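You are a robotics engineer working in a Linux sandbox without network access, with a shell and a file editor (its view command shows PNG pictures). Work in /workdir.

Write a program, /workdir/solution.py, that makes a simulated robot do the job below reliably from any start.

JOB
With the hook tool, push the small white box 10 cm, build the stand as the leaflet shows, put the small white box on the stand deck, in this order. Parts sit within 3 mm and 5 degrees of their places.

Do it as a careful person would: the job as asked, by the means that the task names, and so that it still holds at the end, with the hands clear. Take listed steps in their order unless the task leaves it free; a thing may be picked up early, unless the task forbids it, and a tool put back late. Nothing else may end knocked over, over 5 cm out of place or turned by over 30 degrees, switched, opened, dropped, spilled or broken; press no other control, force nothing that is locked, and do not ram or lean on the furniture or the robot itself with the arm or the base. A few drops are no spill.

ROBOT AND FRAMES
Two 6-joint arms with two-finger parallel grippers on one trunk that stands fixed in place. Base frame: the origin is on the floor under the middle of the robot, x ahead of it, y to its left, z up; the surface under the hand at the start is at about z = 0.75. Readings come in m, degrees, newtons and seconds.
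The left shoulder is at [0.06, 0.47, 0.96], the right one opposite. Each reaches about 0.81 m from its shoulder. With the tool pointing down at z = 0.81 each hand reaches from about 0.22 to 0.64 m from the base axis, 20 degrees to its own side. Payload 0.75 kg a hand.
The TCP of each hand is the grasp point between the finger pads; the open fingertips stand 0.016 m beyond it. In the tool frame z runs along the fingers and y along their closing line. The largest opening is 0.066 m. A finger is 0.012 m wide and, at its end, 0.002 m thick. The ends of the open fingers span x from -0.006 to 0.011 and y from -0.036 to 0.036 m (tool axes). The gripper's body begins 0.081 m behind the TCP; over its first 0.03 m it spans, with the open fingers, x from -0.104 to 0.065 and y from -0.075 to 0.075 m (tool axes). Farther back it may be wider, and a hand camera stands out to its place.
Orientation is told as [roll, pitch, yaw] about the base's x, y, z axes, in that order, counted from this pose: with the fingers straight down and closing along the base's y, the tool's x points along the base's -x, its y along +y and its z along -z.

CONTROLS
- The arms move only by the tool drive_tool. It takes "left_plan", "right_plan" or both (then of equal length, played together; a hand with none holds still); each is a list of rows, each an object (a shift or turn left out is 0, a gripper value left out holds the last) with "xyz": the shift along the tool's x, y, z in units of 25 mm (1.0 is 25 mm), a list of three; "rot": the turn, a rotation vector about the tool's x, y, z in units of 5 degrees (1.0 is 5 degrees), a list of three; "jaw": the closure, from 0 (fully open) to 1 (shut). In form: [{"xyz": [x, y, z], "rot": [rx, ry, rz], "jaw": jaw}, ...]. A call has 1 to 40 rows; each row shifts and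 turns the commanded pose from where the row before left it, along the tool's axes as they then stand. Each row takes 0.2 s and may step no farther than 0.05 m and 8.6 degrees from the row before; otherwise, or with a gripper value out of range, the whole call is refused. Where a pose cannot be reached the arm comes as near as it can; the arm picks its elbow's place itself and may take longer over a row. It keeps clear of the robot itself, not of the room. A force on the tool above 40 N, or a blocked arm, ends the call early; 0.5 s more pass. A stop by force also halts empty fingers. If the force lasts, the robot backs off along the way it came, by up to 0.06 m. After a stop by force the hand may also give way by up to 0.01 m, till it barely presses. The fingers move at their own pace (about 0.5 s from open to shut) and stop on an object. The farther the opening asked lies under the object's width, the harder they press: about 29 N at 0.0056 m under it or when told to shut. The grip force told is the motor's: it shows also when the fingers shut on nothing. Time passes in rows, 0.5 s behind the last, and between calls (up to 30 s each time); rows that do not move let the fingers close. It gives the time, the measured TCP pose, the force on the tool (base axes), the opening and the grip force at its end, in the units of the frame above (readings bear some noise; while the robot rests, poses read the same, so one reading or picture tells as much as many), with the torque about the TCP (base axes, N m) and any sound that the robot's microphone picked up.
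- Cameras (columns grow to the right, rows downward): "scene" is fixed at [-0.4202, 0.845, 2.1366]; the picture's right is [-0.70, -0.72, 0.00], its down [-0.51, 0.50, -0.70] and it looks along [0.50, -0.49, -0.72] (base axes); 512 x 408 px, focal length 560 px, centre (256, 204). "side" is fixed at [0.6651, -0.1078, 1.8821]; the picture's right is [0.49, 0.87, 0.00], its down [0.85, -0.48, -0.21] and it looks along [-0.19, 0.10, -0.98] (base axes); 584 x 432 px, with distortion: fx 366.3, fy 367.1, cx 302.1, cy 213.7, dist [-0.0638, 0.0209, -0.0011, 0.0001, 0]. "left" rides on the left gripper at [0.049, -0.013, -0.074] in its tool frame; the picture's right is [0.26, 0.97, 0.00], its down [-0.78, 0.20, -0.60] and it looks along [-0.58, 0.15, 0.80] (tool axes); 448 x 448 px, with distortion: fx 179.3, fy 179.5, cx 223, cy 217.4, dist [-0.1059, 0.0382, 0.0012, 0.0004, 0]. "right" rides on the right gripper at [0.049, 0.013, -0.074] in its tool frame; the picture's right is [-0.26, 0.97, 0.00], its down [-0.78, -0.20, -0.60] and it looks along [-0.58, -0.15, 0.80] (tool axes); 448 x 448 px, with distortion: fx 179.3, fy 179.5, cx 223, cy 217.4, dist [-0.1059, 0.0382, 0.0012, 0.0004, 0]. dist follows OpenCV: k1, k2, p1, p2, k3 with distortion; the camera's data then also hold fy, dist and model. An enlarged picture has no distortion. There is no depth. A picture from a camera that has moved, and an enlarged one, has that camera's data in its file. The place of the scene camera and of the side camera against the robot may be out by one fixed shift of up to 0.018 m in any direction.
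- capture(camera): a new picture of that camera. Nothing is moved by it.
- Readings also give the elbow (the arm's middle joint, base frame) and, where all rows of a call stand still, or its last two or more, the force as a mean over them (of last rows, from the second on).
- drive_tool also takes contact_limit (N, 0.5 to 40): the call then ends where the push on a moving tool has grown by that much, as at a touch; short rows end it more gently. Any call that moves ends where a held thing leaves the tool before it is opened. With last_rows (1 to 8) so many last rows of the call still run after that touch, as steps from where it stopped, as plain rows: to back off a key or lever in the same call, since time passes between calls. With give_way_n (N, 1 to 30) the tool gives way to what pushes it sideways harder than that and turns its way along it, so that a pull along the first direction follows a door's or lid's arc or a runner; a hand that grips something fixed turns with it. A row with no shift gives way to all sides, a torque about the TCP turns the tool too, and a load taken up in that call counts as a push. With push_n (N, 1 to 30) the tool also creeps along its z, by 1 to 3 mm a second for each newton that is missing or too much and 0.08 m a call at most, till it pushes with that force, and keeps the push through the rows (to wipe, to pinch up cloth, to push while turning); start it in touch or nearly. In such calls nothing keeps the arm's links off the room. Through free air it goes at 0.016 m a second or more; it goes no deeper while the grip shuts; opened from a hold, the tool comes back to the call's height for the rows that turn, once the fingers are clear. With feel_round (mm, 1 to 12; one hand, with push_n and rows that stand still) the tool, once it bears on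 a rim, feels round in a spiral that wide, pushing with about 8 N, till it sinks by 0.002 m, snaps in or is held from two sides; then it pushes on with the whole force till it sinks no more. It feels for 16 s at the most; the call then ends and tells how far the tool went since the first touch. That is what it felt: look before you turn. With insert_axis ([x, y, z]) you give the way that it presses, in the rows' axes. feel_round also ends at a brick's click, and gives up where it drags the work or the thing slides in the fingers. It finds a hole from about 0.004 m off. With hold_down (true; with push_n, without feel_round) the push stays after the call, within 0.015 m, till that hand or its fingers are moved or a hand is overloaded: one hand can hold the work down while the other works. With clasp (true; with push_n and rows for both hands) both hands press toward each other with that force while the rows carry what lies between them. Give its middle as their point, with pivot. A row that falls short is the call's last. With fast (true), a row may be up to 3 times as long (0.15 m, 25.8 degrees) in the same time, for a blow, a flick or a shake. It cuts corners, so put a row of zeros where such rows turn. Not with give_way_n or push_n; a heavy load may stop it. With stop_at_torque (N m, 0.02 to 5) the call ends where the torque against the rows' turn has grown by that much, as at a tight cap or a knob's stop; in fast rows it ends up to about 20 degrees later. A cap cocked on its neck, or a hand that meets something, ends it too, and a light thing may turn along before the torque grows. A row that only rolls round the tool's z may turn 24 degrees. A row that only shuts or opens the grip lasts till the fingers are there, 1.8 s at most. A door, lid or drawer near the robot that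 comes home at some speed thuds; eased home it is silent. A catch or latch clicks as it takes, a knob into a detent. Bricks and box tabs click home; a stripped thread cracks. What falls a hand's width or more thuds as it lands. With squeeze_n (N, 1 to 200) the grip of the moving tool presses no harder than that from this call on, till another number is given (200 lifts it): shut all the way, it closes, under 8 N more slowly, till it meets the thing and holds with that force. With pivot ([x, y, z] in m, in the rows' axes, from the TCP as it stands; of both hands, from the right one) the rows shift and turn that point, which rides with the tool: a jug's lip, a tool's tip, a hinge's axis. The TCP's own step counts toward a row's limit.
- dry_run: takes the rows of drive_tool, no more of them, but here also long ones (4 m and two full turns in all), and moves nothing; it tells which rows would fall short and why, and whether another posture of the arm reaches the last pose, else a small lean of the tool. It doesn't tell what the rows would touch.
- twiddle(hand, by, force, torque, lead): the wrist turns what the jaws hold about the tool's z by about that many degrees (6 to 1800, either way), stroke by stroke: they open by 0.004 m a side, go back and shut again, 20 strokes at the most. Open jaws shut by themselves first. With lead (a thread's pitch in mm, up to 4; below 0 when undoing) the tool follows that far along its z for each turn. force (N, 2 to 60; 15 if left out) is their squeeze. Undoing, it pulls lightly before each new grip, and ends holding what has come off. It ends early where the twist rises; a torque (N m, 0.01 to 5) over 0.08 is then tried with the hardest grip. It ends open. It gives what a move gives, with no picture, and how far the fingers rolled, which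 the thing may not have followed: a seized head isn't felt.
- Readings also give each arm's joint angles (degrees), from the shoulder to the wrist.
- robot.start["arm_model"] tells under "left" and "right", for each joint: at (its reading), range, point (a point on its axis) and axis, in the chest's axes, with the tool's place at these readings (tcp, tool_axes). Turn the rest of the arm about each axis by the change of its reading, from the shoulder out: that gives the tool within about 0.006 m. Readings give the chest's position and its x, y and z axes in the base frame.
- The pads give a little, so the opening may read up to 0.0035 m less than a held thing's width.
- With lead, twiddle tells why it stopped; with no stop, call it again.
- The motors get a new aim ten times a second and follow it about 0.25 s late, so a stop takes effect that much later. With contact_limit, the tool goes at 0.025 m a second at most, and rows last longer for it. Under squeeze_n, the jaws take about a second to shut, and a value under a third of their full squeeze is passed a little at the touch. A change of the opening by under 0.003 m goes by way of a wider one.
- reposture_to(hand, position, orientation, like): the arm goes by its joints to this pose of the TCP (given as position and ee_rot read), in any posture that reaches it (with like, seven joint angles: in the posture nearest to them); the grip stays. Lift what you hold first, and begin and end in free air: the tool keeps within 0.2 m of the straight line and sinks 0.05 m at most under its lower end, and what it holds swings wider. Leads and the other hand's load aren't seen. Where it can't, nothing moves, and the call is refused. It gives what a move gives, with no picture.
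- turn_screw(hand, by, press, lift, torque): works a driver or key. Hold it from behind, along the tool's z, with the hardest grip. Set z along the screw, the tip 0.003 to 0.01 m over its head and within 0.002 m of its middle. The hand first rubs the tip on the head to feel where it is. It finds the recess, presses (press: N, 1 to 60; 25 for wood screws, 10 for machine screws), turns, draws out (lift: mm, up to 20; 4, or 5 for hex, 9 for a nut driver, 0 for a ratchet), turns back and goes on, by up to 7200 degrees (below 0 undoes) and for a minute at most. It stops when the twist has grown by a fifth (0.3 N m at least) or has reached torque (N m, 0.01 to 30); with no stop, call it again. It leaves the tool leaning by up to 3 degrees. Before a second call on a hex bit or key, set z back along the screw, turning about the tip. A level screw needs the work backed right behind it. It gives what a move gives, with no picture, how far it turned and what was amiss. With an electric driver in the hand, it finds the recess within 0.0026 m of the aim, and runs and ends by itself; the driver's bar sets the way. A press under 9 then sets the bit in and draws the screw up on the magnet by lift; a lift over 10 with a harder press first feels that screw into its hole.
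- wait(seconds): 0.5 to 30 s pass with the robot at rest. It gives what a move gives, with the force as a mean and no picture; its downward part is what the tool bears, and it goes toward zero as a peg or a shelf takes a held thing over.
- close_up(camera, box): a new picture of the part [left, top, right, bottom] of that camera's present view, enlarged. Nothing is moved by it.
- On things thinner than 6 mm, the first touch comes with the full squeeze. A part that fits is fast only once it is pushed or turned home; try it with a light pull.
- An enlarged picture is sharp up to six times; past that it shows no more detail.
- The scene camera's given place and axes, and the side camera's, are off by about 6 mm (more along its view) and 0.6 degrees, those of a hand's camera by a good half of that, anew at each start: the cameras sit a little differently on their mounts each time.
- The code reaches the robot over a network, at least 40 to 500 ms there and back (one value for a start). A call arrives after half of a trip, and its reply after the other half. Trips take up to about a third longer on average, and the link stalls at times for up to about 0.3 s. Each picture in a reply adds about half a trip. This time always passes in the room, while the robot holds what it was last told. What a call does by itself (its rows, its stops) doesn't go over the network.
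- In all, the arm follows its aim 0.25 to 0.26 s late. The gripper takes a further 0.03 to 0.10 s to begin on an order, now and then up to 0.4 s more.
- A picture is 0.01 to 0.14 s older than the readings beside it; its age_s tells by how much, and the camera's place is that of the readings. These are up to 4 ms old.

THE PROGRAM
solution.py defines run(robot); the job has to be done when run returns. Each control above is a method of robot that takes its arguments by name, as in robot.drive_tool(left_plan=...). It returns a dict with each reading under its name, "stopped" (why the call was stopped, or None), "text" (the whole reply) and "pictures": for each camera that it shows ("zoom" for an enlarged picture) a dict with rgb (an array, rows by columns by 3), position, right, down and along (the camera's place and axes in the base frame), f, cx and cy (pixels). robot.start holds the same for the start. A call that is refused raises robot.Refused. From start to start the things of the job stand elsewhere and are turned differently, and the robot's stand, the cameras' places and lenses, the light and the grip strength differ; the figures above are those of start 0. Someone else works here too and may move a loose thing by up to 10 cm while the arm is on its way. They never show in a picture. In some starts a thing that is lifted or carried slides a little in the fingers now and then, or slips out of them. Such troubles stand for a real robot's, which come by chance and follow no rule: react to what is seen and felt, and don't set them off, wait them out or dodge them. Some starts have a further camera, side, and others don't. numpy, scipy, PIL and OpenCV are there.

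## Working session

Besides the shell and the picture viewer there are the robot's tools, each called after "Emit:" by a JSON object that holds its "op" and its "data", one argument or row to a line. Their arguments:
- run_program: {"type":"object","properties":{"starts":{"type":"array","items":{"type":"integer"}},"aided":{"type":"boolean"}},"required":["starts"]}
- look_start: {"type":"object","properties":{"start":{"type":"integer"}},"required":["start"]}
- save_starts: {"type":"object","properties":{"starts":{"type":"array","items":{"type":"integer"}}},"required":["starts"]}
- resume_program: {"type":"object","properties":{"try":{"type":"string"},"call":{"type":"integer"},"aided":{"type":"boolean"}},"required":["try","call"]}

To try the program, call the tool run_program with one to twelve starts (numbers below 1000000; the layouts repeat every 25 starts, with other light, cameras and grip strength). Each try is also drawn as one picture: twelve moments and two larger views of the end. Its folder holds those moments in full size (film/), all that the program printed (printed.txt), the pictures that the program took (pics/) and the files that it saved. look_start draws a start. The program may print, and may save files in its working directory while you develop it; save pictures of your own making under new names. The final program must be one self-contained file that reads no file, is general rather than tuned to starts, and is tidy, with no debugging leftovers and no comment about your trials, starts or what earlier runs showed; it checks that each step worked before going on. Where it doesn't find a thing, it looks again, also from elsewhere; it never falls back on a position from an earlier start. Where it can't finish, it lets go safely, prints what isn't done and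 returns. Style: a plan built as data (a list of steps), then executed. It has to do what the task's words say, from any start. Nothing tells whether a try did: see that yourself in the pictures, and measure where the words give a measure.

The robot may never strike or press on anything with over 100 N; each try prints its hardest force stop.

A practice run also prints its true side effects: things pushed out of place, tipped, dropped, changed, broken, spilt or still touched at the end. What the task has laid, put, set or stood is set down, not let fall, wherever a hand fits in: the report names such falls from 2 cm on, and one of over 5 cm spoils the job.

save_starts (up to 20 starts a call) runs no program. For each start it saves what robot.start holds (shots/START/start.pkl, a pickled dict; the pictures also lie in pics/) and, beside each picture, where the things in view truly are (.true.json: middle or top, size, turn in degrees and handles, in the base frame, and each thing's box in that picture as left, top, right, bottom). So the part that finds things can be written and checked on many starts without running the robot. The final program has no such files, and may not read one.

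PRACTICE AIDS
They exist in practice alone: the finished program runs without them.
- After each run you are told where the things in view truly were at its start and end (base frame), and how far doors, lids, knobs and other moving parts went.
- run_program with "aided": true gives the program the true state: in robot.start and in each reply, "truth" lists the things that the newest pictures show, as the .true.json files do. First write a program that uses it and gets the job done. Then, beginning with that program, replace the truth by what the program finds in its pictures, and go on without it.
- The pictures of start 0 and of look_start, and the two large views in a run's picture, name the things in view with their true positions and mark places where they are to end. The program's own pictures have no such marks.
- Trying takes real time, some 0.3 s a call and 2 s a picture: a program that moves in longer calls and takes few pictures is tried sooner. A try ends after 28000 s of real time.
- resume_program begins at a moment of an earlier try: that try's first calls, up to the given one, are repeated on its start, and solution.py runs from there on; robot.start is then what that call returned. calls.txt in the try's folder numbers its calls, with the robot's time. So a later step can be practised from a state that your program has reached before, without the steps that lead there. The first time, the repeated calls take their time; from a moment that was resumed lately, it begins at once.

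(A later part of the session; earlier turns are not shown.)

```bash
cd /workdir; wc -l /tmp/z1; grep -v " ok " /tmp/z1 | cut -c1-300; cat /tmp/z1.out; ls src dev; wc -l src/*; pgrep -af fuzz
```

```text
52 /tmp/z1
114 FAILED press leg 1 into the base 178s rows 501 hook:l47/10>5 base:l39/20>15 leg:l0/30 [SLIP leg far.]>32 [the left arm has no free way.]
134 FAILED put the hook back 60s rows 2301 hook:l36/12 [there is no room for the hook.]>25 hook:l37/22>5 [MOVED.] base:l108/10>17 leg:l0/30>23 leg:l0/32>26 leg:l1/25>31 leg:l1/24>28 deck:r7/26>32 red :r1/25>35 gree:r0/26>25 blue:r6/19>18 blue:r5/22>16 box:l0/6 [SLIP box.]>8 box:l0/10>28 [no hand can
140 FAILED press leg 1 into the base 77s rows 694 hook:l46/15>10 base:l90/10>28 gree:r1/33>26 leg:l0/27 [SLIP leg.]>28 [no hand can reach the leg.]
153 FAILED press the blue post on its pin 67s rows 1658 hook:l41/14>6 base:l108/26>14 leg:l0/30>21 leg:l0/30>24 leg:l0/25>25 leg:l1/25>30 deck:r7/27>30 red :r0/27>28 gree:r0/26>26 blue:r6/19 [SLIP blue post far.]>24 [no hand can reach the blue post.]
dev:
build.py
c.py
cal1.py
cal2.py
cal3.py
cal4.py
common.py
d1.py
d2.py
drags.py
ed.py
explib.py
f2.py
f3.py
fake.py
fakeall.sh
fric.py
full.py
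fuzz.py
fuzzall.sh
fzv.py
ins.py
jlog.py
l1.py
l2.py
lib.py
m1.py
m2.py
mont.py
n.sh
odd.py
old_seek.py
push.py
runlog.py
s1.py
slides.py
t.py
t2.py
tail.py
v.py
v0.py
x1.py
x2.py
x3.py
x4.py
x5.py
x6.py
x7.py
x8.py
xc.py

src:
10_geometry.py
20_solids.py
30_pictures.py
40_shapes.py
45_seek.py
50_arm.py
55_things.py
60_bench.py
65_calibrate.py
70_handle.py
80_job.py
90_run.py
  119 src/10_geometry.py
  217 src/20_solids.py
  120 src/30_pictures.py
   77 src/40_shapes.py
   59 src/45_seek.py
  252 src/50_arm.py
  136 src/55_things.py
  207 src/60_bench.py
   66 src/65_calibrate.py
  308 src/70_handle.py
  250 src/80_job.py
   70 src/90_run.py
 1881 total
6089 bash dev/fuzzall.sh /tmp/z1 103 104 105 106 107 108 109 110 111 112 113 114 115 116 117 118 119 120 121 122 123 124 125 126 127 128 129 130 131 132 133 134 135 136 137 138 139 140 141 142 143 144 145 146 147 148 149 150 151 152 153 154 155 156 157 158 159 160 161 162 163 164 165 166 167 168 169 170 171 172 173 174 175 176 177 178 179 180 181 182 183 184 185 186 187 188 189 190 191 192 193 194 195 196 197 198 199 200 201 202
6099 xargs -n 4 -P 2 python dev/fuzz.py
```

```bash
cd /workdir; cat src/10_* src/20_* src/30_* src/40_*
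```

```text
"""Push the white box with the hook, build the stand of the leaflet and put the box on it.

Things are found by fitting solid models to the pictures of the hand cameras. The same pictures
calibrate the arms, so all poses below are true ones in the base frame, as 4 x 4 matrices.
"""
import contextlib
import copy
import functools
import itertools
import re
from dataclasses import dataclass, replace

import cv2
import numpy as np
from scipy.spatial.transform import Rotation

DEG = np.pi / 180
TABLE = 0.75
X, Y, Z = np.eye(3)


class Failed(Exception):
    """An action did not have its effect."""


# ---------------------------------------------------------------- geometry

def pose(position=(0, 0, 0), axes=None):
    frame = np.eye(4)
    frame[:3, 3] = position
    if axes is not None:
        frame[:3, :3] = axes
    return frame


def turn(vector):
    """The rotation matrix of a rotation vector."""
    return cv2.Rodrigues(np.array(vector, float))[0]


def turn_vector(axes):
    return Rotation.from_matrix(axes[:3, :3]).as_rotvec()


def inverse(frame):
    return np.linalg.inv(frame)


def place(frame, points):
    return np.asarray(points) @ frame[:3, :3].T + frame[:3, 3]


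def twist(six):
    return pose(six[:3], turn(six[3:]))


def untwist(frame):
    return np.r_[frame[:3, 3], turn_vector(frame)]


def flat(x, y, yaw=0.0, z=TABLE):
    return pose((x, y, z), turn(yaw * Z))


def spin(angle):
    return pose(axes=turn(angle * Z))


def shifted(frame, shift):
    return pose(shift) @ frame


def turned(frame, vector, pivot):
    return pose(pivot, turn(vector)) @ pose(-np.asarray(pivot)) @ frame


def between(a, b, share):
    axes = turn(share * turn_vector(b[:3, :3] @ a[:3, :3].T)) @ a[:3, :3]
    return pose(a[:3, 3] + share * (b[:3, 3] - a[:3, 3]), axes)


def length(vectors):
    return np.linalg.norm(vectors, axis=-1)


def unit(vectors):
    return vectors / np.maximum(length(vectors), 1e-12)[..., None]


def bearing(vector):
    return np.arctan2(vector[1], vector[0])


def heading(angle):
    return np.array([np.cos(angle), np.sin(angle), 0.0])


def wrap(angle, period=2 * np.pi):
    return (angle + period / 2) % period - period / 2


def angle_between(a, b):
    return np.arccos(np.clip(unit(a) @ unit(b), -1, 1))


def swing(a, b):
    """The smallest rotation vector that takes direction a to direction b."""
    return unit(np.cross(a, b) + 1e-10 * X) * angle_between(a, b)


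def solve(residuals, start, scales):
    """Robust least squares with a unit prior on each unknown; one step for each outlier scale."""
    x = np.array(start, float)
    for scale in scales:
        r, weight = residuals(x)
        slope = np.array([residuals(x + 1e-4 * d)[0] - r for d in np.eye(len(x))]).T / 1e-4
        weighted = slope.T * (weight / (1 + (r / scale) ** 2) ** 2)
        x = x - np.linalg.solve(weighted @ slope + np.eye(len(x)), weighted @ r + x)
    return x


# ---------------------------------------------------------------- solids
# A shape is a list of solids. A solid tells its outline as seen from an eye, which rays it stops
# and how far points are from it. An outline is an array with a row for each sample: point,
# tangent, outward direction and contrast. A contrast weighs the log colour inside against that
# outside; EITHER stands for any change of colour.

LIGHT = (1 / 3, 1 / 3, 1 / 3)
DARK = (-1 / 3, -1 / 3, -1 / 3)
EITHER = (0, 0, 0)
YELLOW = (0.6, 0.4, -1)
NOT_YELLOW = (-0.6, -0.4, 1)
HUES = {"red": (1, -1.1, 0.1), "green": (-0.8, 1, -0.2), "blue": (-0.7, -0.3, 1)}


def samples(points, *columns):
    return np.hstack([points] + [np.broadcast_to(column, points.shape) for column in columns])


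def line(a, b, outward, contrast):
    count = int(np.clip(length(b - a) / 0.0015, 2, 30))
    return samples(a + np.outer((np.arange(count) + 0.5) / count, b - a), unit(b - a), outward, contrast)


def circle(centre, axes, radius, contrast):
    angles = np.arange(24) * 15 * DEG
    outward = np.outer(np.cos(angles), axes[:, 0]) + np.outer(np.sin(angles), axes[:, 1])
    return samples(centre + radius * outward, np.cross(axes[:, 2], outward), outward, contrast)


class Hull:
    """A convex solid with six faces. Edges no higher than floor are left out of its outline."""

    def __init__(self, corners, contrast=None, creases=None, floor=-1.0):
        self.corners = np.array(corners, float)
        self.contrasts = (None, contrast, creases)
        index = np.arange(8).reshape(2, 2, 2)
        faces = [index.take(side, axis).ravel() for axis in range(3) for side in (0, 1)]
        quads = self.corners[np.array(faces)]
        normals = unit(np.cross(quads[:, 3] - quads[:, 0], quads[:, 2] - quads[:, 1]))
        outward = ((quads.mean(1) - self.corners.mean(0)) * normals).sum(1)
        self.normals = normals * np.sign(outward)[:, None]
        self.offsets = (quads.mean(1) * self.normals).sum(1)
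        self.edges = []
        for i, j in itertools.combinations(range(6), 2):
            ends = self.corners[np.intersect1d(faces[i], faces[j])]
            if len(ends) and ends[:, 2].max() > floor:
                self.edges.append((i, j, ends))

    def outline(self, eye):
        seen = (self.normals @ eye > self.offsets).astype(int)
        return [line(*ends, self.normals[i] + self.normals[j], self.contrasts[seen[i] + seen[j]])
                for i, j, ends in self.edges if self.contrasts[seen[i] + seen[j]]]

    def stops(self, points, rays):
        rate = rays @ self.normals.T + 1e-12
        share = (self.offsets - 3e-4 - points @ self.normals.T) / rate
        return np.where(rate < 0, share, 0).max(1) < np.where(rate > 0, share, 1).min(1)

    def distance(self, points):
        beyond = points @ self.normals.T - self.offsets
        return length(np.maximum(beyond, 0)) + np.minimum(beyond.max(-1), 0)

    def balls(self):
        low, high = self.corners.min(0) + 0.003, self.corners.max(0) - 0.003
        steps = [np.linspace(a, b, 2 + int((b - a) / 0.02)) for a, b in zip(low, high)]
        return list(itertools.product(*steps, [0.003]))


def block(low, high, *looks, **more):
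    return Hull(list(itertools.product(*zip(low, high))), *looks, **more)


class Rod:
    """A cylinder from a to b, with the contrasts of its sides and of its rims at a and b."""

    def __init__(self, a, b, radius, sides=None, rim_a=None, rim_b=None):
        self.a, self.b, self.radius = np.array(a, float), np.array(b, float), radius
        self.axes, self.span = turn(swing(Z, self.b - self.a)), length(self.b - self.a)
        self.sides, self.rims = sides, ((self.a, rim_a), (self.b, rim_b))

    def outline(self, eye):
        lines = [circle(end, self.axes, self.radius, rim) for end, rim in self.rims if rim]
        toward = ((eye - self.a) @ self.axes)[:2]
        if self.sides and length(toward) > 1.5 * self.radius:
            for sign in (-1, 1):
                out = self.axes @ heading(bearing(toward) + sign * np.arccos(self.radius / length(toward)))
                lines.append(line(self.a + self.radius * out, self.b + self.radius * out, out, self.sides))
        return lines

    def stops(self, points, rays):
        points, rays = (points - self.a) @ self.axes, rays @ self.axes + 1e-12
        rate = (rays[:, :2] ** 2).sum(1)
        nearest = -(points[:, :2] * rays[:, :2]).sum(1) / rate
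        excess = ((points[:, :2] ** 2).sum(1) - (self.radius - 2e-4) ** 2) / rate
        half = np.sqrt(np.maximum(nearest ** 2 - excess, 0))
        ends = np.array([-points[:, 2], self.span - points[:, 2]]) / rays[:, 2]
        return np.maximum(nearest - half, ends.min(0)).clip(1e-3) < np.minimum(nearest + half, ends.max(0)).clip(max=1)

    def distance(self, points):
        points = (points - self.a) @ self.axes
        beyond = np.stack([length(points[..., :2]) - self.radius,
                           abs(points[..., 2] - self.span / 2) - self.span / 2], -1)
        return length(np.maximum(beyond, 0)) + np.minimum(beyond.max(-1), 0)

    def balls(self):
        inset = min(self.radius, self.span / 2) * self.axes[:, 2]
        centres = np.linspace(self.a + inset, self.b - inset, 1 + int(self.span / self.radius))
        return [(*centre, self.radius) for centre in centres]


def upright(at, low, high, radius, *looks, **more):
    return Rod((*at, low), (*at, high), radius, *looks, **more)


class Ball:
    def __init__(self, centre, radius, contrast=None):
        self.centre, self.radius, self.contrast = np.array(centre, float), radius, contrast

    def outline(self, eye):
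        toward = eye - self.centre
        sine = min(self.radius / length(toward), 1)
        rim = (self.centre + sine ** 2 * toward, turn(swing(Z, toward)), self.radius * np.sqrt(1 - sine ** 2))
        return [circle(*rim, self.contrast)] if self.contrast else []

    def stops(self, points, rays):
        share = (((self.centre - points) * rays).sum(1) / (rays ** 2).sum(1)).clip(0, 1)
        return self.distance(points + share[:, None] * rays) < -2e-4

    def distance(self, points):
        return length(points - self.centre) - self.radius

    def balls(self):
        return [(*self.centre, self.radius)]


class Balls:
    """Many balls, each a row of centre and radius, that are only in the way."""

    def __init__(self, rows):
        self.rows = rows

    def stops(self, points, rays):
        share = (((self.rows[:, None, :3] - points) * rays).sum(2) / (rays ** 2).sum(1)).clip(0, 1)
        return (length(points + share[..., None] * rays - self.rows[:, None, :3]) < self.rows[:, 3:]).any(0)

    def distance(self, points):
        return (length(points[..., None, :] - self.rows[:, :3]) - self.rows[:, 3]).min(-1)

    def balls(self):
        return self.rows


class Print:
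    """A polygon printed on a solid."""

    def __init__(self, corners, contrast):
        self.corners = np.array(corners, float)
        self.lines = [line(a, b, (a + b) / 2 - self.corners.mean(0), contrast)
                      for a, b in zip(self.corners, np.roll(self.corners, 1, 0))]

    def outline(self, eye):
        return self.lines

    def stops(self, points, rays):
        return np.zeros(len(points), bool)

    def distance(self, points):
        return np.full(points.shape[:-1], np.inf)

    def balls(self):
        return []


def hidden(points, eye, bodies):
    """Which points are hidden from the eye by the bodies, each a shape with its pose."""
    result = np.zeros(len(points), bool)
    for shape, frame in bodies:
        local = place(inverse(frame), points)
        rays = place(inverse(frame), eye) - local
        for solid in shape:
            result |= solid.stops(local, rays)
    return result


def distance(points, shape, frame):
    local = place(inverse(frame), points)
    return np.min([solid.distance(local) for solid in shape], 0)


@functools.lru_cache(64)
def balls_of(*solids):
    return np.array([ball for solid in solids for ball in solid.balls()])


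def cover(shape, frame):
    """Centres and radii of balls that stand for a shape."""
    balls = balls_of(*shape)
    return np.c_[place(frame, balls[:, :3]), balls[:, 3]]


def gaps_to(balls, bodies):
    """The gap from each set of balls to each body, as far as it is under 5 cm."""
    gaps = np.full((len(bodies), *balls.shape[:-1]), 0.05)
    for row, body in zip(gaps, bodies):
        own = cover(*body)
        middle = own[:, :3].mean(0)
        near = length(balls[..., :3] - middle) - balls[..., 3] < (length(own[:, :3] - middle) + own[:, 3]).max() + 0.05
        row[near] = np.minimum(0.05, distance(balls[near][:, :3], *body) - balls[near][:, 3])
    return gaps.min(-1).T


def surround(shape, frame, margin):
    """Points round a shape, a margin away from it."""
    balls = cover(shape, frame)
    return np.vstack([balls[:, :3] + np.outer(balls[:, 3] + margin, way) for way in (X, Y, -X, -Y)])


# ---------------------------------------------------------------- fitting shapes to pictures

class Picture:
    """A picture without distortion, the pose of its camera and the bodies that block its view."""

    def __init__(self, shot, camera, blinds=()):
        self.rgb = shot["rgb"]
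        self.smooth = cv2.GaussianBlur(self.rgb.astype(np.float32), (0, 0), 0.7)
        self.focus, self.middle = shot["f"], np.array([shot["cx"], shot["cy"]]) - 0.5
        self.camera, self.blinds = camera, list(blinds)

    @property
    def eye(self):
        return self.camera[:3, 3]

    def pixels(self, points):
        local = (points - self.eye) @ self.camera[:3, :3]
        return local[..., :2] / np.maximum(local[..., 2:], 1e-3) * self.focus + self.middle

    def shows(self, points, bodies=()):
        pixels = self.pixels(points)
        inside = ((pixels > 2) & (pixels < np.array(self.rgb.shape[1::-1]) - 3)).all(-1)
        return inside & ~hidden(points, self.eye, self.blinds + list(bodies))

    def colours(self, pixels):
        grid = np.clip(pixels, -1e4, 1e4).astype(np.float32).reshape(len(pixels), -1, 2)
        colours = cv2.remap(self.smooth, grid, None, cv2.INTER_LINEAR, borderMode=cv2.BORDER_REPLICATE)
        return colours.reshape(*pixels.shape[:-1], 3)

    def outline(self, shape, frame):
        """The outline of a shape: points in its frame, and their pixels, normals and contrasts."""
        eye = place(inverse(frame), self.eye)
        rows = np.vstack([part for solid in shape for part in solid.outline(eye)])
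        rows = rows[~hidden(rows[:, :3], eye, [(shape, pose())])]
        pixels = self.pixels(place(frame, rows[:, :3]))
        along, out = (self.pixels(place(frame, rows[:, :3] + 1e-4 * rows[:, k:k + 3])) - pixels for k in (3, 6))
        normals = unit(along[:, ::-1] * (1, -1))
        return rows[:, :3], pixels, normals * np.sign((normals * out).sum(1))[:, None], rows[:, 9:]

    def edges(self, pixels, normals, contrasts, reach):
        """The best edge within reach of each outline sample, and how clear it is (0 to 1)."""
        steps = np.arange(-int(reach) - 3, int(reach) + 4)
        across = pixels[:, None] + steps[:, None] * normals[:, None]
        along = (normals[:, ::-1] * (1, -1))[:, None]
        profile = np.mean([self.colours(across + side * along) for side in (-1.5, 0, 1.5)], 0)
        drop = np.log(profile[:, :-2] + 12) - np.log(profile[:, 2:] + 12)
        signed = contrasts.any(1)[:, None]
        response = np.where(signed, (drop * contrasts[:, None]).sum(2), length(drop) / 1.7)
        inner = response[:, 2:-2]
        peaks = (inner >= response[:, 1:-3]) & (inner >= response[:, 3:-1])
        score = peaks * np.minimum(inner, 0.25 + 0.2 * inner) * np.exp(-0.5 * (steps[3:-3] / reach) ** 2)
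        window = score.argmax(1)[:, None] + np.arange(5)
        slope = length(profile[:, :-2] - profile[:, 2:]) * (response > 0)
        mass = np.take_along_axis(slope, window, 1) ** 2 + 1e-9
        offset = (mass * steps[1:-1][window]).sum(1) / mass.sum(1)
        strength = np.take_along_axis(response, window, 1)[:, 2] * (score.max(1) > 0)
        return pixels + offset[:, None] * normals, np.clip((strength - 0.025) / 0.08, 0, 1)


@dataclass
class Fit:
    pose: np.ndarray
    quality: float = 0.0
    shown: float = 0.0
    hits: int = 0


def fit(shape, guess, doubt, pictures, reach=0.004, about=None, bodies=()):
    """Move a shape from a guess till its outline lies on the edges in the pictures.

    doubt holds the guess's deviations along and round the axes of the frame about (the shape's
    own if left out); edges are sought reach metres wide. The quality is the share of the visible
    outline that ends on an edge.
    """
    about = guess if about is None else about
    doubt, local = np.array(doubt, float), inverse(about) @ guess
    x, result = np.zeros(6), Fit(guess)

    def residuals(y):
        frame = about @ twist(y * doubt) @ local
        gaps = [((picture.pixels(place(frame, points)) - edge) * normals).sum(1) / width
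                for picture, points, normals, width, edge, _ in matches]
        return np.concatenate(gaps), 4 * np.concatenate([match[-1] for match in matches])

    for share in (1, 0.8, 0.6, 0.4, 0.2, 0, 0):
        matches, result.shown = [], 0
        for picture in pictures:
            outline = picture.outline(shape, result.pose)
            shown = picture.shows(place(result.pose, outline[0]), bodies)
            points, pixels, normals, contrasts = (column[shown] for column in outline)
            result.shown = max(result.shown, shown.sum() / max(len(shown), 1))
            if len(points) > 10:
                scale = picture.focus / np.median(length(place(result.pose, points) - picture.eye))
                width = 2.5 * np.clip(reach * scale / 2.5, 1, 20) ** share
                matches.append((picture, points, normals, width, *picture.edges(pixels, normals, contrasts, width)))
        if not matches:
            return Fit(guess)
        x = solve(residuals, x, (0.7, 0.4, 0.25))
        result.pose = about @ twist(x * doubt) @ local
    gaps, weights = residuals(x)
    result.hits = np.sum((abs(gaps) < 0.5) & (weights > 0.8))
    result.quality = result.hits / len(gaps)
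    return result


def refit(shape, guess, doubt, picture, about, bodies=(), tries=13):
    """Fit a shape roughly, then finely; while that turns out poorly, start again beside the guess."""
    steps = [step for step in np.diag(doubt) / 2 if step @ ([1] * 3 + [0.04] * 3) > 0.0018]
    best = Fit(guess)
    for step in ([np.zeros(6)] + [sign * step for step in steps for sign in (1, -1)])[:tries]:
        found = Fit(about @ twist(step) @ inverse(about) @ guess)
        for reach in (0.006, 0.002):
            found = fit(shape, found.pose, doubt, [picture], reach, found.pose @ inverse(guess) @ about, bodies)
        if found.quality > best.quality + 0.04:
            best = found
        if best.quality > 0.8:
            break
    return best


# ---------------------------------------------------------------- shapes
# Each frame lies in the middle of the thing's underside; the hook's is where its two axes meet.

SOCKETS = [(x, y) for x in (-0.052, 0.052) for y in (-0.038, 0.038)]
PINS = {"red": (-0.074, 0.05), "green": (0.074, 0.05), "blue": (0.074, -0.05)}
POST_BODIES = {"red": 0.045, "green": 0.032, "blue": 0.02}
SOCKET_TOP, SPIGOT, SHOULDER, LEG_TOP = 0.028, 0.014, 0.0685, 0.076
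DECK_TOP, PIN_TOP, HANDLE = 0.008, 0.019, np.array([0, 0.057, 0.032])
BOX_SIDE, PIPE = 0.068, 0.0195
SQUARE = np.array([(-1, -1), (-1, 1), (1, 1), (1, -1)])
HOOK_MARKS = np.array([(0.137, 0, 0), (0, 0.1255, 0)])


def post_shape(colour):
    body = POST_BODIES[colour]
    return [upright((0, 0), 0, body, 0.008, HUES[colour], HUES[colour], EITHER),
            upright((0, 0), body, body + 0.005, 0.0024, DARK), Ball((0, 0, body + 0.013), 0.008, EITHER)]


def hook_shape():
    angles = np.linspace(-50, 50, 6) * DEG
    arc = (PIPE + 2e-4) * np.c_[0 * angles, np.sin(angles), np.cos(angles)]
    mark = np.vstack([arc - 0.017 * X, arc[::-1] + 0.017 * X])
    return [Rod(0.07 * X, 0.44 * X, PIPE, LIGHT, None, EITHER), Rod(0.07 * Y, 0.19 * Y, PIPE, LIGHT, None, EITHER),
            Rod(0.025 * X, 0.07 * X, 0.023), Rod(0.025 * Y, 0.07 * Y, 0.023), Ball((0.012, 0.012, 0), 0.025),
            Print(mark + HOOK_MARKS[0], DARK), Print(mark[:, [1, 0, 2]] + HOOK_MARKS[1], DARK)]


def leaflet_shape():
    """The sheet with its three boldest drawings, and the block that it leans on."""
    sheet = turn(60 * DEG * X).T / 1000
    drawings = [([(-198.4, 190), (-163.8, 216.4), (-106.9, 191.7), (-138.8, 165.3)], DARK),
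                ([(2.2, 210.8), (34.8, 234.8), (95, 210.8), (63.4, 185.7)], YELLOW),
                (SQUARE * (46, 33.2) + (149.2, 63.6), YELLOW)]
    corners = np.array(list(itertools.product((-210, 210), (0, 301), (-3, 0))))
    return ([Hull(corners @ sheet), block((-0.2, 0.1, 0), (0.2, 0.19, 0.12))]
            + [Print(np.array(polygon) @ sheet[:2], contrast) for polygon, contrast in drawings])


def wedges(opening, back, front, *looks):
    """A piece of both fingers between two cross sections, each given as z, x span and y span."""
    return [Hull([(x, side * (opening / 2 + y), z) for z, xs, ys in (back, front) for x in xs for y in ys],
                 *looks, floor=back[0]) for side in (-1, 1)]


def finger_blinds(opening):
    """What the fingers hide from their camera, with a margin."""
    knuckle = (-0.022, (-0.0165, 0.0165), (0.0025, 0.02))
    return (wedges(opening, knuckle, (0.017, (-0.003, 0.0087), (-0.0008, 0.0025)))
            + wedges(opening, (-0.085, (-0.036, 0.017), (0.007, 0.045)), knuckle)
            + wedges(opening, (-0.055, (0, 0.023), (0.006, 0.036)), (-0.033, (0, 0.021), (0.005, 0.028)))
            + [block((-0.11, -0.08, -0.12), (0.025, 0.08, -0.07))])


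BASE = ([block((-0.08, -0.06, 0), (0.08, 0.06, 0.0114), DARK, floor=0)]
        + [upright(at, 0.0114, SOCKET_TOP, 0.011, EITHER, None, LIGHT) for at in SOCKETS]
        + [upright(at, SOCKET_TOP - 1e-4, SOCKET_TOP, 0.006, rim_b=DARK) for at in SOCKETS])
LEG = [upright((0, 0), 0, 0.002, 0.0046, None, EITHER), upright((0, 0), 0.002, SPIGOT, 0.006, EITHER, EITHER),
       upright((0, 0), SPIGOT, SHOULDER, 0.009, EITHER, EITHER, EITHER),
       upright((0, 0), SHOULDER, 0.0745, 0.004, EITHER, EITHER), upright((0, 0), 0.0745, LEG_TOP, 0.0028, rim_b=EITHER)]
DECK = ([block((-0.086, -0.062, 0), (0.086, 0.062, DECK_TOP), YELLOW, EITHER),
         block((-0.025, 0.052, DECK_TOP), (0.025, 0.062, HANDLE[2]), EITHER, EITHER, floor=DECK_TOP)]
        + [upright(at, DECK_TOP - 1e-4, DECK_TOP, 0.0044, rim_b=DARK) for at in SOCKETS]
        + [upright(at, DECK_TOP, PIN_TOP, 0.0028, NOT_YELLOW, NOT_YELLOW, EITHER) for at in PINS.values()])
BOX = ([block((-BOX_SIDE / 2, -BOX_SIDE / 2, 0), (BOX_SIDE / 2, BOX_SIDE / 2, BOX_SIDE), EITHER, EITHER, floor=0),
        Print(np.c_[0.017 * SQUARE, [BOX_SIDE] * 4], DARK)]
       + [Print(np.c_[[BOX_SIDE / 2] * 4, 0.017 * SQUARE + (0, BOX_SIDE / 2)] @ turn(k * 90 * DEG * Z), DARK)
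          for k in range(4)])
HOOK = hook_shape()
TRAY = ([block((-0.105, -0.12, 0), (0.105, 0.12, 0.004)), Print(np.c_[SQUARE * (0.1035, 0.118), [0.013] * 4], DARK)]
        + [block((x - 0.002, -0.12, 0), (x + 0.002, 0.12, 0.012)) for x in (-0.103, 0.103)]
        + [block((-0.105, y - 0.002, 0), (0.105, y + 0.002, 0.012)) for y in (-0.118, 0.118)])
LEG_TRAY = TRAY + [upright(at, 0.004, 0.02, 0.0105) for at in SQUARE * (0.052, 0.055)]
STAND = [block((-0.086, -0.062, 0), (0.086, 0.062, 0.155))]
LEAFLET = leaflet_shape()
```

```bash
cd /workdir; cat src/45_* src/50_* src/55_*
```

```text
# ---------------------------------------------------------------- seeking shapes in pictures

def edge_maps(picture, zoom):
    """For a contrast, maps of how clear an edge lies near each pixel, one for each of 16 normals."""
    logs = np.log(cv2.resize(picture.smooth, None, fx=zoom, fy=zoom, interpolation=cv2.INTER_AREA) + 12)
    slopes = np.array([cv2.Sobel(logs, -1, 1, 0), cv2.Sobel(logs, -1, 0, 1)]) / 4
    angles = np.arange(16) * np.pi / 8
    drops = -np.tensordot(np.c_[np.cos(angles), np.sin(angles)].astype(np.float32), slopes, 1)
    rows, columns = np.indices(logs.shape[:2])
    pixels = (np.c_[columns.ravel(), rows.ravel()] + 0.5) / zoom - 0.5
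    ahead = place(picture.camera, 0.2 * np.c_[(pixels - picture.middle) / picture.focus, [1] * len(pixels)])
    blind = ~picture.shows(ahead).reshape(rows.shape)

    @functools.cache
    def maps(contrast):
        response = drops @ np.float32(contrast) if any(contrast) else length(drops) / 1.7
        clear = np.clip((response - 0.7 * abs(np.roll(response, 4, 0)) - 0.025) / 0.08, 0, 1)
        near = np.array([cv2.blur(cv2.dilate(layer, np.ones((3, 3))), (3, 3)) for layer in clear])
        near[:, blind] = 0.3
        return np.pad(near, ((0, 0), (1, 1), (1, 1)), constant_values=0.3)

    return maps


def guesses(shape, stances, picture, middle, span, count):
    """The poses on the table, within span of a point, at which a shape's outline best meets edges.

    Each stance is a pose in which the shape can rest, with the order of its symmetry about the vertical.
    """
    balls = cover(shape, pose())[:, :3]
    centre = (balls.min(0) + balls.max(0)) / 2
    radius = length(balls - centre).max()
    step = np.clip(radius / 16, 0.0025, 0.01)
    zoom = min(1, 2.5 * length(middle - picture.eye) / (step * picture.focus))
    maps, ranked = edge_maps(picture, zoom), []
    tiles = int(np.ceil(span / (24 * step)))
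    width = 2 * span / tiles
    steps = np.arange(-width / 2, width / 2, step)
    shifts = np.array(list(itertools.product(steps, steps, [0])))
    offsets = (np.arange(tiles) + 0.5) * width - span
    for (stance, fold), x, y in itertools.product(stances, offsets, offsets):
        for yaw in np.linspace(0, 2 * np.pi / fold, 1 + int(4 * radius / step / fold), endpoint=False):
            frame = flat(middle[0] + x, middle[1] + y, yaw) @ shifted(stance, -place(stance, centre) * (1, 1, 0))
            outline = picture.outline(shape, frame)
            points, _, normals, contrasts = (column[::1 + len(column) // 90] for column in outline)
            sectors = np.round(bearing(normals.T) * 8 / np.pi).astype(int) % 16
            pixels = ((picture.pixels(place(frame, points)[:, None] + shifts) + 0.5) * zoom + 1).astype(int)
            scores = np.zeros(len(shifts))
            for contrast, sector, (columns, rows) in zip(contrasts, sectors, pixels.transpose(0, 2, 1)):
                layer = maps(tuple(contrast))[sector]
                scores += layer.take(np.ravel_multi_index((rows, columns), layer.shape, "clip")) / len(points)
            ranked.append((scores.max(), shifted(frame, shifts[scores.argmax()])))
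    kept = []
    for _, frame in sorted(ranked, key=lambda entry: -entry[0]):
        if len(kept) < count and all(length(place(frame, balls) - place(other, balls)).max() > 4 * step for other in kept):
            kept.append(frame)
    return kept


# ---------------------------------------------------------------- the arms

UPPER_ARM, FOREARM, HAND = np.array([0.06, 0, 0.3]), 0.3, 0.1998
DOWN = np.diag([-1.0, 1.0, -1.0])
WIDEST = 0.066
JOINT_RANGE = np.array([[-150, -60, 26, -150, 16, -168], [150, 68, 165, 150, 120, 168]]) * DEG
STIFFNESS = np.array([43, 265, 227, 10, 37, 10])
FRICTION = np.array([[-0.12, -0.39, -0.62, -0.2, -0.2, -0.2], [0.12, 0.3, -0.08, 0.2, 0.1, 0.2]]) * DEG
SLACK = 0.08 * DEG
SAG_PER_REACH = np.array([[0, -4.15, 0, 0, 0, 0], [0, -1.18, 0, 0, 0, 0]]) * DEG
FINGER_BALLS = np.array([(x, y, z, radius) for xs, y, z, radius in [
    ((0, 6), 1.5, 14, 2), ((-2, 6), 3.5, 7, 3), ((-4, 7), 5, 0, 4), ((-6, 8), 8, -10, 5.5),
    ((-8, 8), 11, -22, 8), ((-10, 10), 17, -40, 12), ((-12, 4), 24, -62, 17)] for x in xs]) / 1000
BODY_BALLS = np.array([(x, y, -100, 21) for x in (-18, 18) for y in (-56, -28, 0, 28, 56)]
                      + [(x, y, -100, 22) for x in (-84, -55) for y in (-15, 15)]
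                      + [(56, -12, -90, 26), (56, 12, -90, 26), (-55, 0, -135, 42), (0, 0, -140, 48)]) / 1000


def attitude(yaw, tilt=0.0, roll=0.0):
    """Tool axes with the fingers tilted from straight down toward yaw, then rolled sideways."""
    return turn(yaw * Z) @ turn(roll * X) @ turn(-tilt * Y) @ DOWN


def eased(count):
    """Shares of a way, one for each row, that start and end softly."""
    return (1 - np.cos(np.pi * np.arange(1, count + 1) / count)) / 2


class Link:
    """The robot, its latest readings and whether a part was last heard to click home rather than come loose."""

    def __init__(self, robot):
        self.robot, self.readings, self.clicked = robot, dict(robot.start), False

    def call(self, control, **arguments):
        try:
            reply = getattr(self.robot, control)(**arguments)
        except self.robot.Refused as refusal:
            raise Failed(f"{control} was refused: {refusal}") from refusal
        self.readings.update(reply)
        for sound in re.findall(r"snap|click|pop", str(reply.get("heard"))):
            self.clicked = sound != "pop"
        return reply


class Arm:
    """One arm. True joint angles are those read plus offsets; aim is the pose last commanded."""

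    def __init__(self, link, side):
        self.link, self.side = link, side
        self.sign = 1 if side == "left" else -1
        self.shoulder = np.array([0.06, 0.47 * self.sign, 0.96])
        self.lens = link.robot.start["pictures"][side]
        axes = Rotation.from_matrix(np.array([self.lens[key] for key in ("right", "down", "along")]).T).as_matrix()
        self.nominal_mount = self.mount = inverse(self.reading) @ pose(self.lens["position"], axes)
        self.offsets, self.lean, self.trim = np.zeros(6), np.zeros(6), np.zeros(3)
        self.aim = self.reading
        self.load, self.grip, self.hold = None, None, None

    def read(self, name):
        return self.link.readings[f"{self.side}_{name}"]

    @property
    def reading(self):
        return pose(self.read("position"), Rotation.from_euler("xyz", self.read("ee_rot"), True).as_matrix() @ DOWN)

    @property
    def joints(self):
        return self.backward(self.reading) + self.offsets

    @property
    def tool(self):
        return self.forward(self.joints)

    @property
    def opening(self):
        return self.read("grip_width")

    @property
    def holds(self):
        return self.load is not None and abs(self.opening - self.grip.width) < 0.006

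    def links(self, joints):
        """The elbow, the wrist and the tool's pose."""
        waist = turn(joints[0] * Z)
        forearm = waist @ turn((joints[1] + joints[2]) * Y)
        elbow = self.shoulder + waist @ turn(joints[1] * Y) @ UPPER_ARM
        wrist = elbow + FOREARM * forearm[:, 2]
        axes = forearm @ turn(joints[3] * Z) @ turn(joints[4] * Y) @ turn(joints[5] * Z)
        return elbow, wrist, pose(wrist + HAND * axes[:, 2], axes)

    def forward(self, joints):
        return self.links(joints)[2]

    def backward(self, tool):
        """The joint angles for a pose of the tool; beyond reach, those of the outstretched arm."""
        wrist = tool[:3, 3] - HAND * tool[:3, 2] - self.shoulder
        span, upper, crook = length(wrist), length(UPPER_ARM), np.arctan2(UPPER_ARM[0], UPPER_ARM[2])
        lift = np.arccos(np.clip((upper ** 2 + span ** 2 - FOREARM ** 2) / (2 * upper * span), -1, 1))
        bend = np.arccos(np.clip((span ** 2 - upper ** 2 - FOREARM ** 2) / (2 * upper * FOREARM), -1, 1))
        arm = bearing(wrist), np.arccos(wrist[2] / span) - lift - crook, bend + crook
        rest = (turn(arm[0] * Z) @ turn((arm[1] + arm[2]) * Y)).T @ tool[:3, :3]
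        return np.r_[arm, bearing(rest[:, 2]), np.arccos(min(rest[2, 2], 1)), np.arctan2(rest[2, 1], -rest[2, 0])]

    def leeway(self, tool):
        """How far the joints stay from the ends of their range at a pose; below zero it is out of reach."""
        read = self.backward(tool) - self.offsets
        return min((read - JOINT_RANGE[0]).min(), (JOINT_RANGE[1] - read).min())

    def raised(self, joints, height):
        """Joint angles with the tool lifted to a height, and drawn in where the arm is too short for that."""
        _, wrist, tool = self.links(joints)
        lift = (height - tool[2, 3]) * Z
        if lift[2] <= 0:
            return joints
        wrist = wrist + lift - self.shoulder
        excess = max(0, length(wrist[:2]) - np.sqrt(0.59 ** 2 - wrist[2] ** 2))
        return np.clip(self.backward(shifted(tool, lift - excess * heading(bearing(wrist)))), *JOINT_RANGE)

    def balls(self, joints, opening=None):
        """Centres and radii of balls that cover the hand and the arm."""
        finger = FINGER_BALLS + (0, (self.opening if opening is None else opening) / 2, 0, 0)
        hand = np.vstack([finger, finger * (1, -1, 1, 1), BODY_BALLS])
        elbow, wrist, tool = self.links(joints)
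        arm = np.linspace(wrist, elbow, 6)
        return np.vstack([np.c_[place(tool, hand[:, :3]), hand[:, 3]], np.c_[arm, [0.045] * len(arm)]])

    def lag(self, joints):
        """How far each motor has to aim beyond its joint, against sag and friction, for the way that it leans."""
        reach = length((place(self.forward(joints), -HAND / 2 * Z) - self.shoulder)[:2])
        falling, rising = FRICTION + reach * SAG_PER_REACH
        return (rising + falling + self.lean * (rising - falling)) / 2

    def strain(self, force, point):
        """How far each motor has to aim beyond its joint for the tool to exert a force at a point."""
        joints = self.joints
        local = place(inverse(self.forward(joints)), point)
        levers = np.array([place(self.forward(joints + 1e-6 * d), local) - point for d in np.eye(6)]) / 1e-6
        return levers @ force / STIFFNESS

    def rows(self, path, strain=0.0):
        """The rows that lead the joints along a path; the first takes up the friction."""
        rows, before = [], self.joints
        self.lean = (path[min(2, len(path) - 1)] - before) / SLACK
        for joints in [before, *path]:
            self.lean = np.clip(self.lean + (joints - before) / SLACK * (len(path) > 1), -1, 1)
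            rows += self.rows_to(shifted(self.forward(joints - self.offsets + self.lag(joints) + strain), self.trim))
            before = joints
        return rows

    def rows_to(self, aim):
        start, way = self.aim, untwist(inverse(self.aim) @ aim)
        count, rows = 1 + int(max(length(way[:3]) / 0.048, length(way[3:]) / (8.4 * DEG))), []
        for index in range(count):
            goal = between(start, aim, (index + 1) / count)
            step, self.aim = untwist(inverse(self.aim) @ goal), goal
            rows.append({"xyz": (step[:3] / 0.025).tolist(), "rot": (step[3:] / (5 * DEG)).tolist()})
        return rows

    def drive(self, rows, **options):
        for first in range(0, len(rows), 40):
            self.heed(self.link.call("drive_tool", **{f"{self.side}_plan": rows[first:first + 40]}, **options))

    def heed(self, reply):
        """After a move that was cut short, aim at where the arm has got to."""
        if reply["stopped"] or "out of reach" in reply["text"]:
            self.aim = self.reading
            self.command()
            raise Failed(f"the {self.side} arm was stopped ({reply['stopped'] or 'out of reach'})")

    def follow(self, path, rests=0):
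        """Lead the joints along a path. Friction alone can trip the force stop of an outstretched arm; it then goes on."""
        for last in (False, False, False, True):
            try:
                return self.drive(self.rows(path) + [{}] * rests)
            except Failed:
                if last or self.joints[2] > 48 * DEG:
                    raise
                path = path[length(path - self.joints).argmin():]

    def glide(self, goal, pace=0.01):
        """Move the tool straight to a pose, with steps of about pace."""
        start = self.tool
        way = untwist(inverse(start) @ goal)
        count = 2 + int(max(length(way[:3]), 0.2 * length(way[3:])) / pace)
        path = [between(start, goal, share) for share in eased(count)]
        if min(map(self.leeway, path)) < -8 * DEG:
            raise Failed(f"the {self.side} arm can't reach that far")
        self.follow([self.backward(tool) for tool in path], rests=1)

    def rise(self, height, pace=0.01):
        self.glide(self.forward(self.raised(self.joints, self.tool[2, 3] + height)), pace)

    def nudge(self, goal):
        """Make a small move as an absolute command, which is finer than rows, and let the arm come to rest."""
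        rows = self.rows([self.backward(goal)])
        if not self.anchor():
            self.drive(rows)
        self.link.call("wait", seconds=0.5)

    def settle(self, goal, tolerance, points=((0, 0, 0),)):
        """Take out what friction and load have left of the way to a pose, as judged at points of the tool."""
        for attempt in range(5):
            self.nudge(goal)
            misses = place(goal, points) - place(self.tool, points)
            worst, miss = length(misses * (1, 1, 0.5)).max(), misses.mean(0)
            if worst < tolerance + 0.0001 * attempt:
                return
            self.trim = np.clip(self.trim + 0.8 * miss - 0.6 * miss.clip(-0.0008, 0.0008), -0.01, 0.01)
        if worst > tolerance + 0.002:
            raise Failed(f"the {self.side} hand doesn't get to its place")

    def open_to(self, opening):
        self.drive([{"jaw": float(np.clip(1 - opening / WIDEST, 0, 1))}, {}])

    def shut(self, squeeze):
        self.drive([{"jaw": 1.0}] + [{}] * 4, squeeze_n=squeeze)

    def press(self, goal, force, point):
        """Aim at a pose, and so far beyond it that a point of the tool bears down with a force."""
        self.drive(self.rows([self.backward(goal)], self.strain(-force * Z, point)) + [{}])

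    def command(self):
        """Command the present aim as an absolute pose; returns the reply, or None if that is refused."""
        angles = Rotation.from_matrix(self.aim[:3, :3] @ DOWN).as_euler("xyz", True)
        with contextlib.suppress(Failed):
            return self.link.call("reposture_to", hand=self.side, position=self.aim[:3, 3].tolist(),
                                  orientation=angles.tolist(), like=list(self.read("joint angles")))

    def anchor(self):
        """Command the present aim anew, since rows only add to it; tells whether that was possible."""
        reply = self.command()
        if reply:
            self.heed(reply)
        return bool(reply)

    def picture(self, points):
        """An enlarged picture of the place of some points."""
        tool, lens = self.tool, self.lens
        local = place(inverse(tool @ self.mount), points)
        slopes = (local[:, :2] / np.maximum(local[:, 2:], 0.01)).clip(-1.5, 1.5)
        spread = (slopes ** 2).sum(1, keepdims=True)
        bent = slopes * (1 + lens["dist"][0] * spread + lens["dist"][1] * spread ** 2)
        size = min(lens["rgb"].shape[:2])
        pixels = (bent * lens["f"] + (lens["cx"], lens["cy"])).clip(0, size)
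        half = np.clip(np.ptp(pixels, axis=0).max() / 2 + 6, size / 9, size / 2)
        middle = np.clip((pixels.min(0) + pixels.max(0)) / 2, half, size - half)
        box = [int(edge) for edge in np.r_[middle - half, middle + half]]
        shot = self.link.call("close_up", camera=self.side, box=box)["pictures"]["zoom"]
        return Picture(shot, tool @ self.mount, [(finger_blinds(self.opening), tool)])


# ---------------------------------------------------------------- things and how they are gripped

RESTING = (0.01, 0.01, 0.0005, 0.003, 0.003, 0.1)
LARGE = (0.01, 0.01, 0.002, 0.015, 0.015, 0.1)
STANDING = (0.01, 0.01, 0.003, 0.04, 0.04, 0.1)
LOOSE = (0.015, 0.015, 0.015, 0.08, 0.08, 0.1)
ROUND = 24
PAD = np.array([0.003, 0, 0.008])


@dataclass(eq=False)
class Grip:
    """The tool's pose in a thing's frame, the opening on the way there and when holding, and a sideways entry."""
    tool: np.ndarray
    opening: float
    width: float
    cost: float = 0.0
    entry: float = 0.0


def pinch(point, axes, *more):
    return Grip(pose(point - axes @ PAD, axes), *more)


def rod_grips(height, width, *others):
    """Steep grips suit a rod that stands. Flat ones, with the fingertips and also at other heights, suit one that lies."""
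    steep = [pinch(height * Z, attitude(0, tilt * DEG), 0.036, width, abs(tilt - 24) / 100) for tilt in (25, 10, -10, 40)]
    return steep + [pinch(at * Z - 0.0035 * axes[:, 2], axes, 0.028, width, 0.8 + 20 * abs(at - height))
                    for at in (height, *others) for tilt in (55, -55, 90, -90) for axes in [attitude(0, tilt * DEG)]]


def knob_grips(knobs, height, width):
    """Grips on round knobs, by which a thing can be drawn over the table."""
    return [pinch(np.r_[at, height], attitude(yaw * DEG, tilt * DEG), width + 0.024, width, tilt / 200)
            for at in knobs for yaw in range(0, 360, 20) for tilt in (10, 25, 40)]


def edge_grip(side, tilt, x, z, cost):
    """The box is wider than the fingertips open, but one of its top edges fits in farther up the fingers."""
    axes = attitude(0, tilt * DEG)
    return Grip(pose(BOX_SIDE * (side * X / 2 + Z) - axes @ (x, 0, z), axes), WIDEST, 0.059, cost, -0.022 * side)


BOX_GRIPS = [edge_grip(-1, 0, -0.0105, -0.04, 0), edge_grip(-1, -12, -0.005, -0.03, 0.05),
             edge_grip(1, 25, 0.004, -0.025, 0.2)]
DECK_GRIPS = [pinch(HANDLE - 0.011 * Z, attitude(yaw * DEG, tilt * DEG, roll * DEG), 0.032, 0.009,
                    abs(tilt) / 200 + abs(roll) / 40)
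              for yaw in (0, 180) for tilt in (-30, -15, 0, 15, 30) for roll in (-7, 0, 7)]
HOOK_GRIPS = ([pinch(0.155 * X - (0.007 - abs(roll) * 0.00023) * axes[:, 2], axes, 0.06 - abs(roll) * 0.00034, 0.038,
                     abs(roll) / 120 + abs(tilt) / 200)
               for yaw in (0, 180) for tilt in (-25, -12, 0, 12, 25) for roll in (-24, -12, 0, 12, 24)
               for axes in [attitude(yaw * DEG, tilt * DEG, roll * DEG)]]
              + [pinch(0.05 * Y, attitude(90 * DEG, tilt * DEG), 0.064, 0.045, 1.6) for tilt in (30, 42)])


@dataclass(eq=False)
class Thing:
    """A thing: where the search for it begins, its symmetry, how it may rest and, once seen, where it is."""
    name: str
    shape: list
    near: tuple
    fold: int
    doubt: tuple = RESTING
    grips: list = ()
    lift: float = 0.0
    squeeze: float = 200
    colour: str = None
    knobs: list = ()
    support: "Thing" = None
    local: np.ndarray = None
    home: np.ndarray = None

    @property
    def known(self):
        return self.local is not None and (self.support is None or self.support.known)

    @property
    def pose(self):
        return self.local if self.support is None else self.support.pose @ self.local

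    @pose.setter
    def pose(self, frame):
        self.local = frame if self.support is None else inverse(self.support.pose) @ frame

    def stands_on(self, other):
        return self.support is not None and (self.support is other or self.support.stands_on(other))

    def rest_on(self, support):
        frame, self.support = self.pose, support
        self.pose = frame

    def lose(self):
        self.near, self.support, self.local = self.middle[:2], None, None

    @property
    def centre(self):
        points = balls_of(*self.shape)[:, :3]
        return (points.min(0) + points.max(0)) / 2

    @property
    def radius(self):
        return length(balls_of(*self.shape)[:, :3] - self.centre).max()

    @property
    def middle(self):
        return place(self.pose, self.centre) if self.known else np.r_[self.near, TABLE]

    @property
    def slant(self):
        """How far from straight above it is seen best."""
        return (42 if self.fold == ROUND else 25) * DEG

    @property
    def spins(self):
        return [spin(2 * np.pi * index / self.fold) for index in range(self.fold)]

    @property
    def stances(self):
        """The poses in which it can rest, each with the order of its symmetry about the vertical."""
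        if self.fold == ROUND:
            return [(pose(self.lift * Z), np.inf), (pose(0.011 * Z, turn(90 * DEG * Y)), 1)]
        return [(pose(self.lift * Z), self.fold)]

    def seen(self, guess, picture, bodies, **options):
        """Fit it near a guess; the quality counts only where enough of it shows, in the right colour."""
        found = refit(self.shape, guess, self.doubt, picture, pose(place(guess, self.centre)), bodies, **options)
        found.quality *= min(1, found.shown / (0.2 if self.known else 0.4))
        if self.colour:
            low = place(found.pose, np.outer(np.linspace(0.002, 0.012, 6), Z))
            face = low + 0.007 * unit(np.cross(found.pose[:3, 2], np.cross(picture.eye - low, found.pose[:3, 2])))
            logs = np.median(np.log(picture.colours(picture.pixels(face)) + 12), 0)
            hues = {name: logs @ hue for name, hue in HUES.items()}
            found.quality *= max(hues, key=hues.get) == self.colour and hues[self.colour] > 0.12
        return found
```

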